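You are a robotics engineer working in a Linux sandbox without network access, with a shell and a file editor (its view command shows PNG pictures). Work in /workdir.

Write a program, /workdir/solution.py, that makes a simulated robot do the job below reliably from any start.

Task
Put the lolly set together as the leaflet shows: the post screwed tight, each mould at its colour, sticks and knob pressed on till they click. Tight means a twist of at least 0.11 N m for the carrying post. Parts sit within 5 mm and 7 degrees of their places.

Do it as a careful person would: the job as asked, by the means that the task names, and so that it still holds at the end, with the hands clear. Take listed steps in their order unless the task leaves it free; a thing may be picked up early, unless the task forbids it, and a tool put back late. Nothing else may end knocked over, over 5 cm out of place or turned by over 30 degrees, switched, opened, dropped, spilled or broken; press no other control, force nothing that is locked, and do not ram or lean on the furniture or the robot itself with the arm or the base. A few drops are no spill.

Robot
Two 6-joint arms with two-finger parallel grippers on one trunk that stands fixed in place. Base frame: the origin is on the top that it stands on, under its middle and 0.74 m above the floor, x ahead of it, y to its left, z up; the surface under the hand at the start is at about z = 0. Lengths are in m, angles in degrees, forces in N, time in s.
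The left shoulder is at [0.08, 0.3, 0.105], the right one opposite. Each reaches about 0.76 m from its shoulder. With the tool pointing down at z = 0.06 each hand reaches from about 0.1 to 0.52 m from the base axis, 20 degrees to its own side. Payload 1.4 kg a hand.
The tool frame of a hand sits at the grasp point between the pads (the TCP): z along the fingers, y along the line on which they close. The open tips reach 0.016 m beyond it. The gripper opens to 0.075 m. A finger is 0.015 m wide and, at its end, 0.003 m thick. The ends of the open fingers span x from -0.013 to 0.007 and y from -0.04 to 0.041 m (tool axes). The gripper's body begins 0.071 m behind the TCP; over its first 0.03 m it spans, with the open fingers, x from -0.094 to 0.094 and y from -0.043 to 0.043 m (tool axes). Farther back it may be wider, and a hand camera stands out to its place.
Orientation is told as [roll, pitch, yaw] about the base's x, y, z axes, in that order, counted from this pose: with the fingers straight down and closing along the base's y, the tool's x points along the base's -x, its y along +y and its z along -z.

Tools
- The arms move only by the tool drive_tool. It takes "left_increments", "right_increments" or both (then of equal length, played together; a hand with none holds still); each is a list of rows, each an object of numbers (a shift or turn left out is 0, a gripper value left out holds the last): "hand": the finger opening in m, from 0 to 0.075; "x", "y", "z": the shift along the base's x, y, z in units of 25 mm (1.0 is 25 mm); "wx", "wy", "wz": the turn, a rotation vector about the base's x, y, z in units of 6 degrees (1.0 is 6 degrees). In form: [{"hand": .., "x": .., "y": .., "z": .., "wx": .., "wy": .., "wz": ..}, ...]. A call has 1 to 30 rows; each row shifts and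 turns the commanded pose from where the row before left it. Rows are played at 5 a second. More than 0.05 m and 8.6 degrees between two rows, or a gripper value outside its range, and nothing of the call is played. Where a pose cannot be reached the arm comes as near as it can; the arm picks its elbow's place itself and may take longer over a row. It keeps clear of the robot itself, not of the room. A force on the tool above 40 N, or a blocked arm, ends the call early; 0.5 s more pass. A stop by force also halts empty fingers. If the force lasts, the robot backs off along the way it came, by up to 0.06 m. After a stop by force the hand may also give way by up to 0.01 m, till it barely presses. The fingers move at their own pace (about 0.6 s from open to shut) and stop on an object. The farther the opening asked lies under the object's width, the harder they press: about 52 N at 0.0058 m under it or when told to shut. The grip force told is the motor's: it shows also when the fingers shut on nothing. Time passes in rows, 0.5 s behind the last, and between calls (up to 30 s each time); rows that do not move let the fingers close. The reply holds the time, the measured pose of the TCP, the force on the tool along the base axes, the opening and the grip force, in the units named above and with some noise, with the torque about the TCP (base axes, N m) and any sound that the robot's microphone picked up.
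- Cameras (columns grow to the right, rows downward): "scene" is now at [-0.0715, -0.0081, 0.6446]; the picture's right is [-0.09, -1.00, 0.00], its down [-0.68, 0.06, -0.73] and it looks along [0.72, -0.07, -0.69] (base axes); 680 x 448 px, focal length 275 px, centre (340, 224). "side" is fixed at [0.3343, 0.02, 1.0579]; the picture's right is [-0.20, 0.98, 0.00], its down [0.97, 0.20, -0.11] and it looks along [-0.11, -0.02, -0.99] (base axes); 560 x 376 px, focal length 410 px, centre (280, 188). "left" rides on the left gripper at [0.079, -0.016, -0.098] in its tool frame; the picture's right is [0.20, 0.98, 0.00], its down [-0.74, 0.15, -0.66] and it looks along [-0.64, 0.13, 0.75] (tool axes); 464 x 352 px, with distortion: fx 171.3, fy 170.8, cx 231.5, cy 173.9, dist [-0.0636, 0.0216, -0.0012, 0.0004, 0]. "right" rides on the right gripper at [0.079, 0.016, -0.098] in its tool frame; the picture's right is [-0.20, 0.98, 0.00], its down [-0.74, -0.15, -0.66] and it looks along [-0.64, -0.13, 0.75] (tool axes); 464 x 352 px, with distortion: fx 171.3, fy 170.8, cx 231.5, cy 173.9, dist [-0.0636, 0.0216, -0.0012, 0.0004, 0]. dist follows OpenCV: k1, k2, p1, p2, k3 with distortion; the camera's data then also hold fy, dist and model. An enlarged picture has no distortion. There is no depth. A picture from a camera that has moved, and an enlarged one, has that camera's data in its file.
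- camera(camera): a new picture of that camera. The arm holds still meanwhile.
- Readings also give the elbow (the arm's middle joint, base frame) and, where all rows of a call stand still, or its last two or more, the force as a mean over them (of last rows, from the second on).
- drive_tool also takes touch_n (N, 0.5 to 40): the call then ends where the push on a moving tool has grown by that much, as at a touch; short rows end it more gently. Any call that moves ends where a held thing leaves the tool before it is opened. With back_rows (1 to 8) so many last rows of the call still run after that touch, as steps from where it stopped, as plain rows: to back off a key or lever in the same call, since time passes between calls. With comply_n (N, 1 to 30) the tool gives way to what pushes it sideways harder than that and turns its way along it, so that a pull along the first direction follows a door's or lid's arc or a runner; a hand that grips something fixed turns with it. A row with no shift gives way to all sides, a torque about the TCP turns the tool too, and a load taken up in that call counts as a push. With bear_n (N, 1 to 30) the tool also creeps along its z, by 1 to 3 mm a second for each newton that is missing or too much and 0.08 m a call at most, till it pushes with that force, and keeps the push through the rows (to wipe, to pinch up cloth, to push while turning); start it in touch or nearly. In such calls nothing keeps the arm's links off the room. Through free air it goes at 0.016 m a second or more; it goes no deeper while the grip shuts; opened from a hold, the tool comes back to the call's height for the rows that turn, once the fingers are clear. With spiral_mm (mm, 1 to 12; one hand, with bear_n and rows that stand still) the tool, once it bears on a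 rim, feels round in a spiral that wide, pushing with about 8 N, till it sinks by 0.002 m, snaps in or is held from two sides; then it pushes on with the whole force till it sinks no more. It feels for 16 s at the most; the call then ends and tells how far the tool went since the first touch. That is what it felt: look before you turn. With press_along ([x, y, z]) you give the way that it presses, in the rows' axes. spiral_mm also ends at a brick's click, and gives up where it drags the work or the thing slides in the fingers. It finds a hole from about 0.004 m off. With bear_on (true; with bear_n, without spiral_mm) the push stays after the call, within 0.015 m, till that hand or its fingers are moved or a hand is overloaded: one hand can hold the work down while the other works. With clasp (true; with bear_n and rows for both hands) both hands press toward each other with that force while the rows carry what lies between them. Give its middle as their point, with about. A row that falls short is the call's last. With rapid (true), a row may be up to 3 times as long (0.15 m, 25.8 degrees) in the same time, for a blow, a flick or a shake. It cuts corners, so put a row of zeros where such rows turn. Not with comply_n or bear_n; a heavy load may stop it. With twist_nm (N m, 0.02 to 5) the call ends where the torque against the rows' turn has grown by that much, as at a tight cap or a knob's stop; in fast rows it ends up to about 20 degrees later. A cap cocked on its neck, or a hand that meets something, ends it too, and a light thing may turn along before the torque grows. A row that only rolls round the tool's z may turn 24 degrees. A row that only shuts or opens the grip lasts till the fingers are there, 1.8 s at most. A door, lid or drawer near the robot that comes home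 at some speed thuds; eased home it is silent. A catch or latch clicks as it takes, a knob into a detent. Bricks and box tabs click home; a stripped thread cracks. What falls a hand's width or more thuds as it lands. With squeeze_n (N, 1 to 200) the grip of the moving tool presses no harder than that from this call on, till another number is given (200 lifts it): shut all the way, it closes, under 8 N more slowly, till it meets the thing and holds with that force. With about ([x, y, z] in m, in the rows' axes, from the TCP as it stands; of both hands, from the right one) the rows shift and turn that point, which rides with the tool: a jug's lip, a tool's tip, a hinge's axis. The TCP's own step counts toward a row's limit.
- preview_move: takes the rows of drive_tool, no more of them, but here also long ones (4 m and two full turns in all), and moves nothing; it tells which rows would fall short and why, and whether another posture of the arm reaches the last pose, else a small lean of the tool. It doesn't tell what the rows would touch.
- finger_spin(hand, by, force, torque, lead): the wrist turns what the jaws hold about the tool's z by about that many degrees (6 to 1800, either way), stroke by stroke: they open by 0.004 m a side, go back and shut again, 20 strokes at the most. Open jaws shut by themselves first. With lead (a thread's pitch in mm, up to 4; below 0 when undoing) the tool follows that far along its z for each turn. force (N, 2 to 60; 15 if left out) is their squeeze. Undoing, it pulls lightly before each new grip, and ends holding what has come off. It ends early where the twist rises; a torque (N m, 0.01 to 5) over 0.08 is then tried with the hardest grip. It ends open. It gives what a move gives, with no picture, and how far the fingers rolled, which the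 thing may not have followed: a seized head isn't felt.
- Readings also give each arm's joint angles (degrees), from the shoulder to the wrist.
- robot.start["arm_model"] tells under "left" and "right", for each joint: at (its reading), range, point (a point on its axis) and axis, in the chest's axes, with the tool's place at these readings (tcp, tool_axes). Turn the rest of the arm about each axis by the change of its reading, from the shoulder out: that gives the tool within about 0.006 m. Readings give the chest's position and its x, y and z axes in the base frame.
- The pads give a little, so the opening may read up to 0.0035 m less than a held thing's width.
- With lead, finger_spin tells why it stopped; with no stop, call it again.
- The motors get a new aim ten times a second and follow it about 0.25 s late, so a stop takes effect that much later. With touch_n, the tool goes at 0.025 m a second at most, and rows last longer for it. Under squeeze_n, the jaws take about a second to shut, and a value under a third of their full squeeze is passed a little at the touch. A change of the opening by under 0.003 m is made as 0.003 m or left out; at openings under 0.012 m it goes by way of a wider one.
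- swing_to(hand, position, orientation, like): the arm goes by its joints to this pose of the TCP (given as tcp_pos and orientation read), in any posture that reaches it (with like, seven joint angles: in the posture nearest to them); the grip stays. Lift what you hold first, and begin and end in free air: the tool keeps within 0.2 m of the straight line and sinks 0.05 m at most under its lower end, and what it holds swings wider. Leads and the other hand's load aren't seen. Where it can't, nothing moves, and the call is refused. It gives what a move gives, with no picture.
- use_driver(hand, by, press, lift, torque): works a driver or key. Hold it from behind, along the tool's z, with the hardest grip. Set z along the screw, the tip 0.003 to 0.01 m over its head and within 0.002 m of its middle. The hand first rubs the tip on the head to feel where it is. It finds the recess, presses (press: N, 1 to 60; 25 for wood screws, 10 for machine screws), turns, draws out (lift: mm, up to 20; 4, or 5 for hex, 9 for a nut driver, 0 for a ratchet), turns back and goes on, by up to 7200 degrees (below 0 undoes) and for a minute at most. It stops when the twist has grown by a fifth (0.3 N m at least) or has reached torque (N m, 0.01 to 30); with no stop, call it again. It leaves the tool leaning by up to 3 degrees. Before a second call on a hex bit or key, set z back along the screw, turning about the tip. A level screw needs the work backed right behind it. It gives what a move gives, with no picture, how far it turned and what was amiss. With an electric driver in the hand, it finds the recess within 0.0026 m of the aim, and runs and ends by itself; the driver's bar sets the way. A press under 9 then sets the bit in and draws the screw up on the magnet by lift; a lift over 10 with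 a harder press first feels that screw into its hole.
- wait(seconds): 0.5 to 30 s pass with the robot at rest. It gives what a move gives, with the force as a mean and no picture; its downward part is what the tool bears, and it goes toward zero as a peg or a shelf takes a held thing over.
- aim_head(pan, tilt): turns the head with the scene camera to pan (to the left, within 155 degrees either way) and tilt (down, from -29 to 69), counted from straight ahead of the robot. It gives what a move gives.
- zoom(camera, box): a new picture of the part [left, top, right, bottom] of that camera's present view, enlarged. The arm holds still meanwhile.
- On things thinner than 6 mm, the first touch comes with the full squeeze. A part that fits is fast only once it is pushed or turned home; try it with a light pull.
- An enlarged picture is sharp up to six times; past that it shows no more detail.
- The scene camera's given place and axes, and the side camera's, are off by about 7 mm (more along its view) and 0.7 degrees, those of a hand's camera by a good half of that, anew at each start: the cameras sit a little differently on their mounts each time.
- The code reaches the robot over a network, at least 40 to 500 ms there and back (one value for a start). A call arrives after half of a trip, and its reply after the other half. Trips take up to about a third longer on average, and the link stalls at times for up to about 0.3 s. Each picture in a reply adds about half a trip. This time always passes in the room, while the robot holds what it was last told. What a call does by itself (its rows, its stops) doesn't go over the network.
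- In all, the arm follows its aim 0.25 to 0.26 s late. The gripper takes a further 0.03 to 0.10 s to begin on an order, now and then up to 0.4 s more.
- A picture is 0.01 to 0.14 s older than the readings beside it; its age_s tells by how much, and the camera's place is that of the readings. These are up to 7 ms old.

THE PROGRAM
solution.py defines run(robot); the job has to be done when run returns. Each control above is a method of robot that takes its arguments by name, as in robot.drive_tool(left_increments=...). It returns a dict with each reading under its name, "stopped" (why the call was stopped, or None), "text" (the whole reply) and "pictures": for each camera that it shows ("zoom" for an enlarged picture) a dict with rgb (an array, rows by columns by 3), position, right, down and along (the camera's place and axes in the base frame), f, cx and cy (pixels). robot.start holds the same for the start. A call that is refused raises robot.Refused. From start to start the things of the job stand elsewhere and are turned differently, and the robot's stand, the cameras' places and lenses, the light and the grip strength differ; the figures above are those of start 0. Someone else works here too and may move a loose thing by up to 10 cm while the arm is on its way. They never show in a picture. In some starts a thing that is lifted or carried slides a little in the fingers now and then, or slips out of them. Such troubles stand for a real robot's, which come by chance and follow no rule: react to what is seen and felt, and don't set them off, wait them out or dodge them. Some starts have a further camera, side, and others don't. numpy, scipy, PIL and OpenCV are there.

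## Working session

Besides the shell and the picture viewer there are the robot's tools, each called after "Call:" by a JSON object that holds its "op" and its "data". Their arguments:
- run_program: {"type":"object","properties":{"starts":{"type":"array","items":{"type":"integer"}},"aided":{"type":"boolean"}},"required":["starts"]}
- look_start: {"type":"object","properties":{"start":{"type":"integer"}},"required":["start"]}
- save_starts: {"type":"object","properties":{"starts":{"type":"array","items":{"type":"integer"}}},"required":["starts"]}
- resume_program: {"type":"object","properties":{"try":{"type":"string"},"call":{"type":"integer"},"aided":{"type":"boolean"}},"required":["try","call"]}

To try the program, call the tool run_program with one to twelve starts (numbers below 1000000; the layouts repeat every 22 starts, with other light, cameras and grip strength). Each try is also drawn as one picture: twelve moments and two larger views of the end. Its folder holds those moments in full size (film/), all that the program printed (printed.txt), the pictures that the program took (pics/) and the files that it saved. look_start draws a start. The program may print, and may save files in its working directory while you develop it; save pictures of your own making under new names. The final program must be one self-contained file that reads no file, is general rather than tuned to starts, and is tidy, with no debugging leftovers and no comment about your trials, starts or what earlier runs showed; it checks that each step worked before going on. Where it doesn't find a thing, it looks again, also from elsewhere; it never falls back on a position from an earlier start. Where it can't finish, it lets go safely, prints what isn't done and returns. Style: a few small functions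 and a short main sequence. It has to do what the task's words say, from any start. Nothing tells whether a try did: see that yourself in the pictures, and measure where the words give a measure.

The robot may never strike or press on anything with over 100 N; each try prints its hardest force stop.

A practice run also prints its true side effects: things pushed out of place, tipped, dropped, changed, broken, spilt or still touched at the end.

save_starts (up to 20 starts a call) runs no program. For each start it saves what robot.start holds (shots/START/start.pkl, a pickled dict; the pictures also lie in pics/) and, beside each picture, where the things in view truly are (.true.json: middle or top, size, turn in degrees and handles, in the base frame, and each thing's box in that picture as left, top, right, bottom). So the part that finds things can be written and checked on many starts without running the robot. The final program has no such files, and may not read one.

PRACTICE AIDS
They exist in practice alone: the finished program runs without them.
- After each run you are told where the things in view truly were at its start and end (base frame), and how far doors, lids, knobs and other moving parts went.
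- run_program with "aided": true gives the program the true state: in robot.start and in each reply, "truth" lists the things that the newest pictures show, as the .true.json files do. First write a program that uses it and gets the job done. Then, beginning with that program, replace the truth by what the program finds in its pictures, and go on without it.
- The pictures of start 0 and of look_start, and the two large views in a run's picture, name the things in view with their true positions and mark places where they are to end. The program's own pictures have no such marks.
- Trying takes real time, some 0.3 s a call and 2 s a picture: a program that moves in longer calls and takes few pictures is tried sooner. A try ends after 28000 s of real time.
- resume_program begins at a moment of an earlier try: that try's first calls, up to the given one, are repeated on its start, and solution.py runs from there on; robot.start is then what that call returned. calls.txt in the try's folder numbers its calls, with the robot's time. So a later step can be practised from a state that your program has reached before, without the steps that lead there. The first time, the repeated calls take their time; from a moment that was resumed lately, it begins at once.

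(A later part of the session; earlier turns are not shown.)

View /workdir/runs/038_start302/film.png

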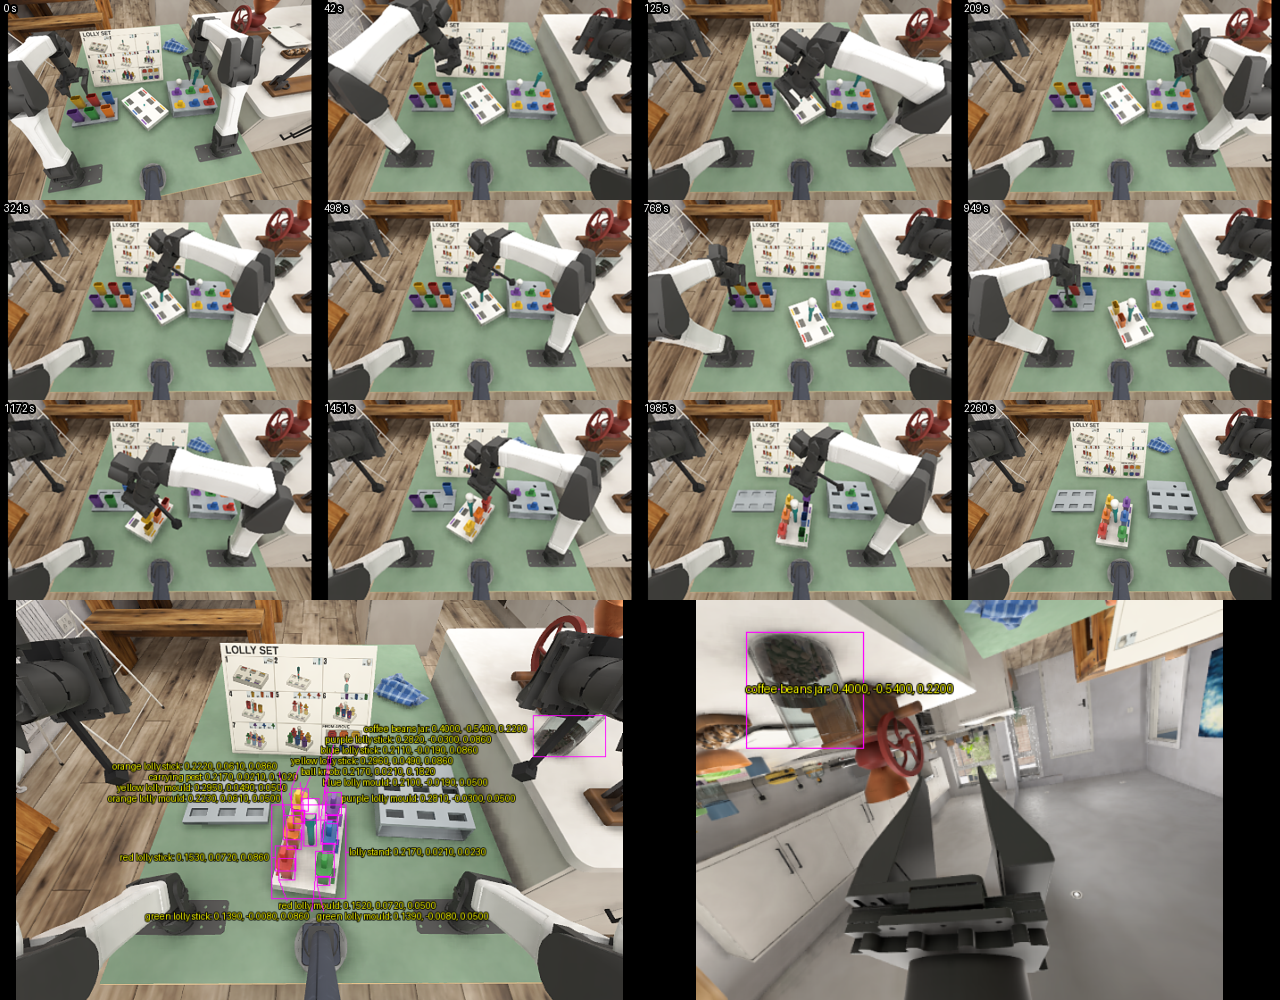

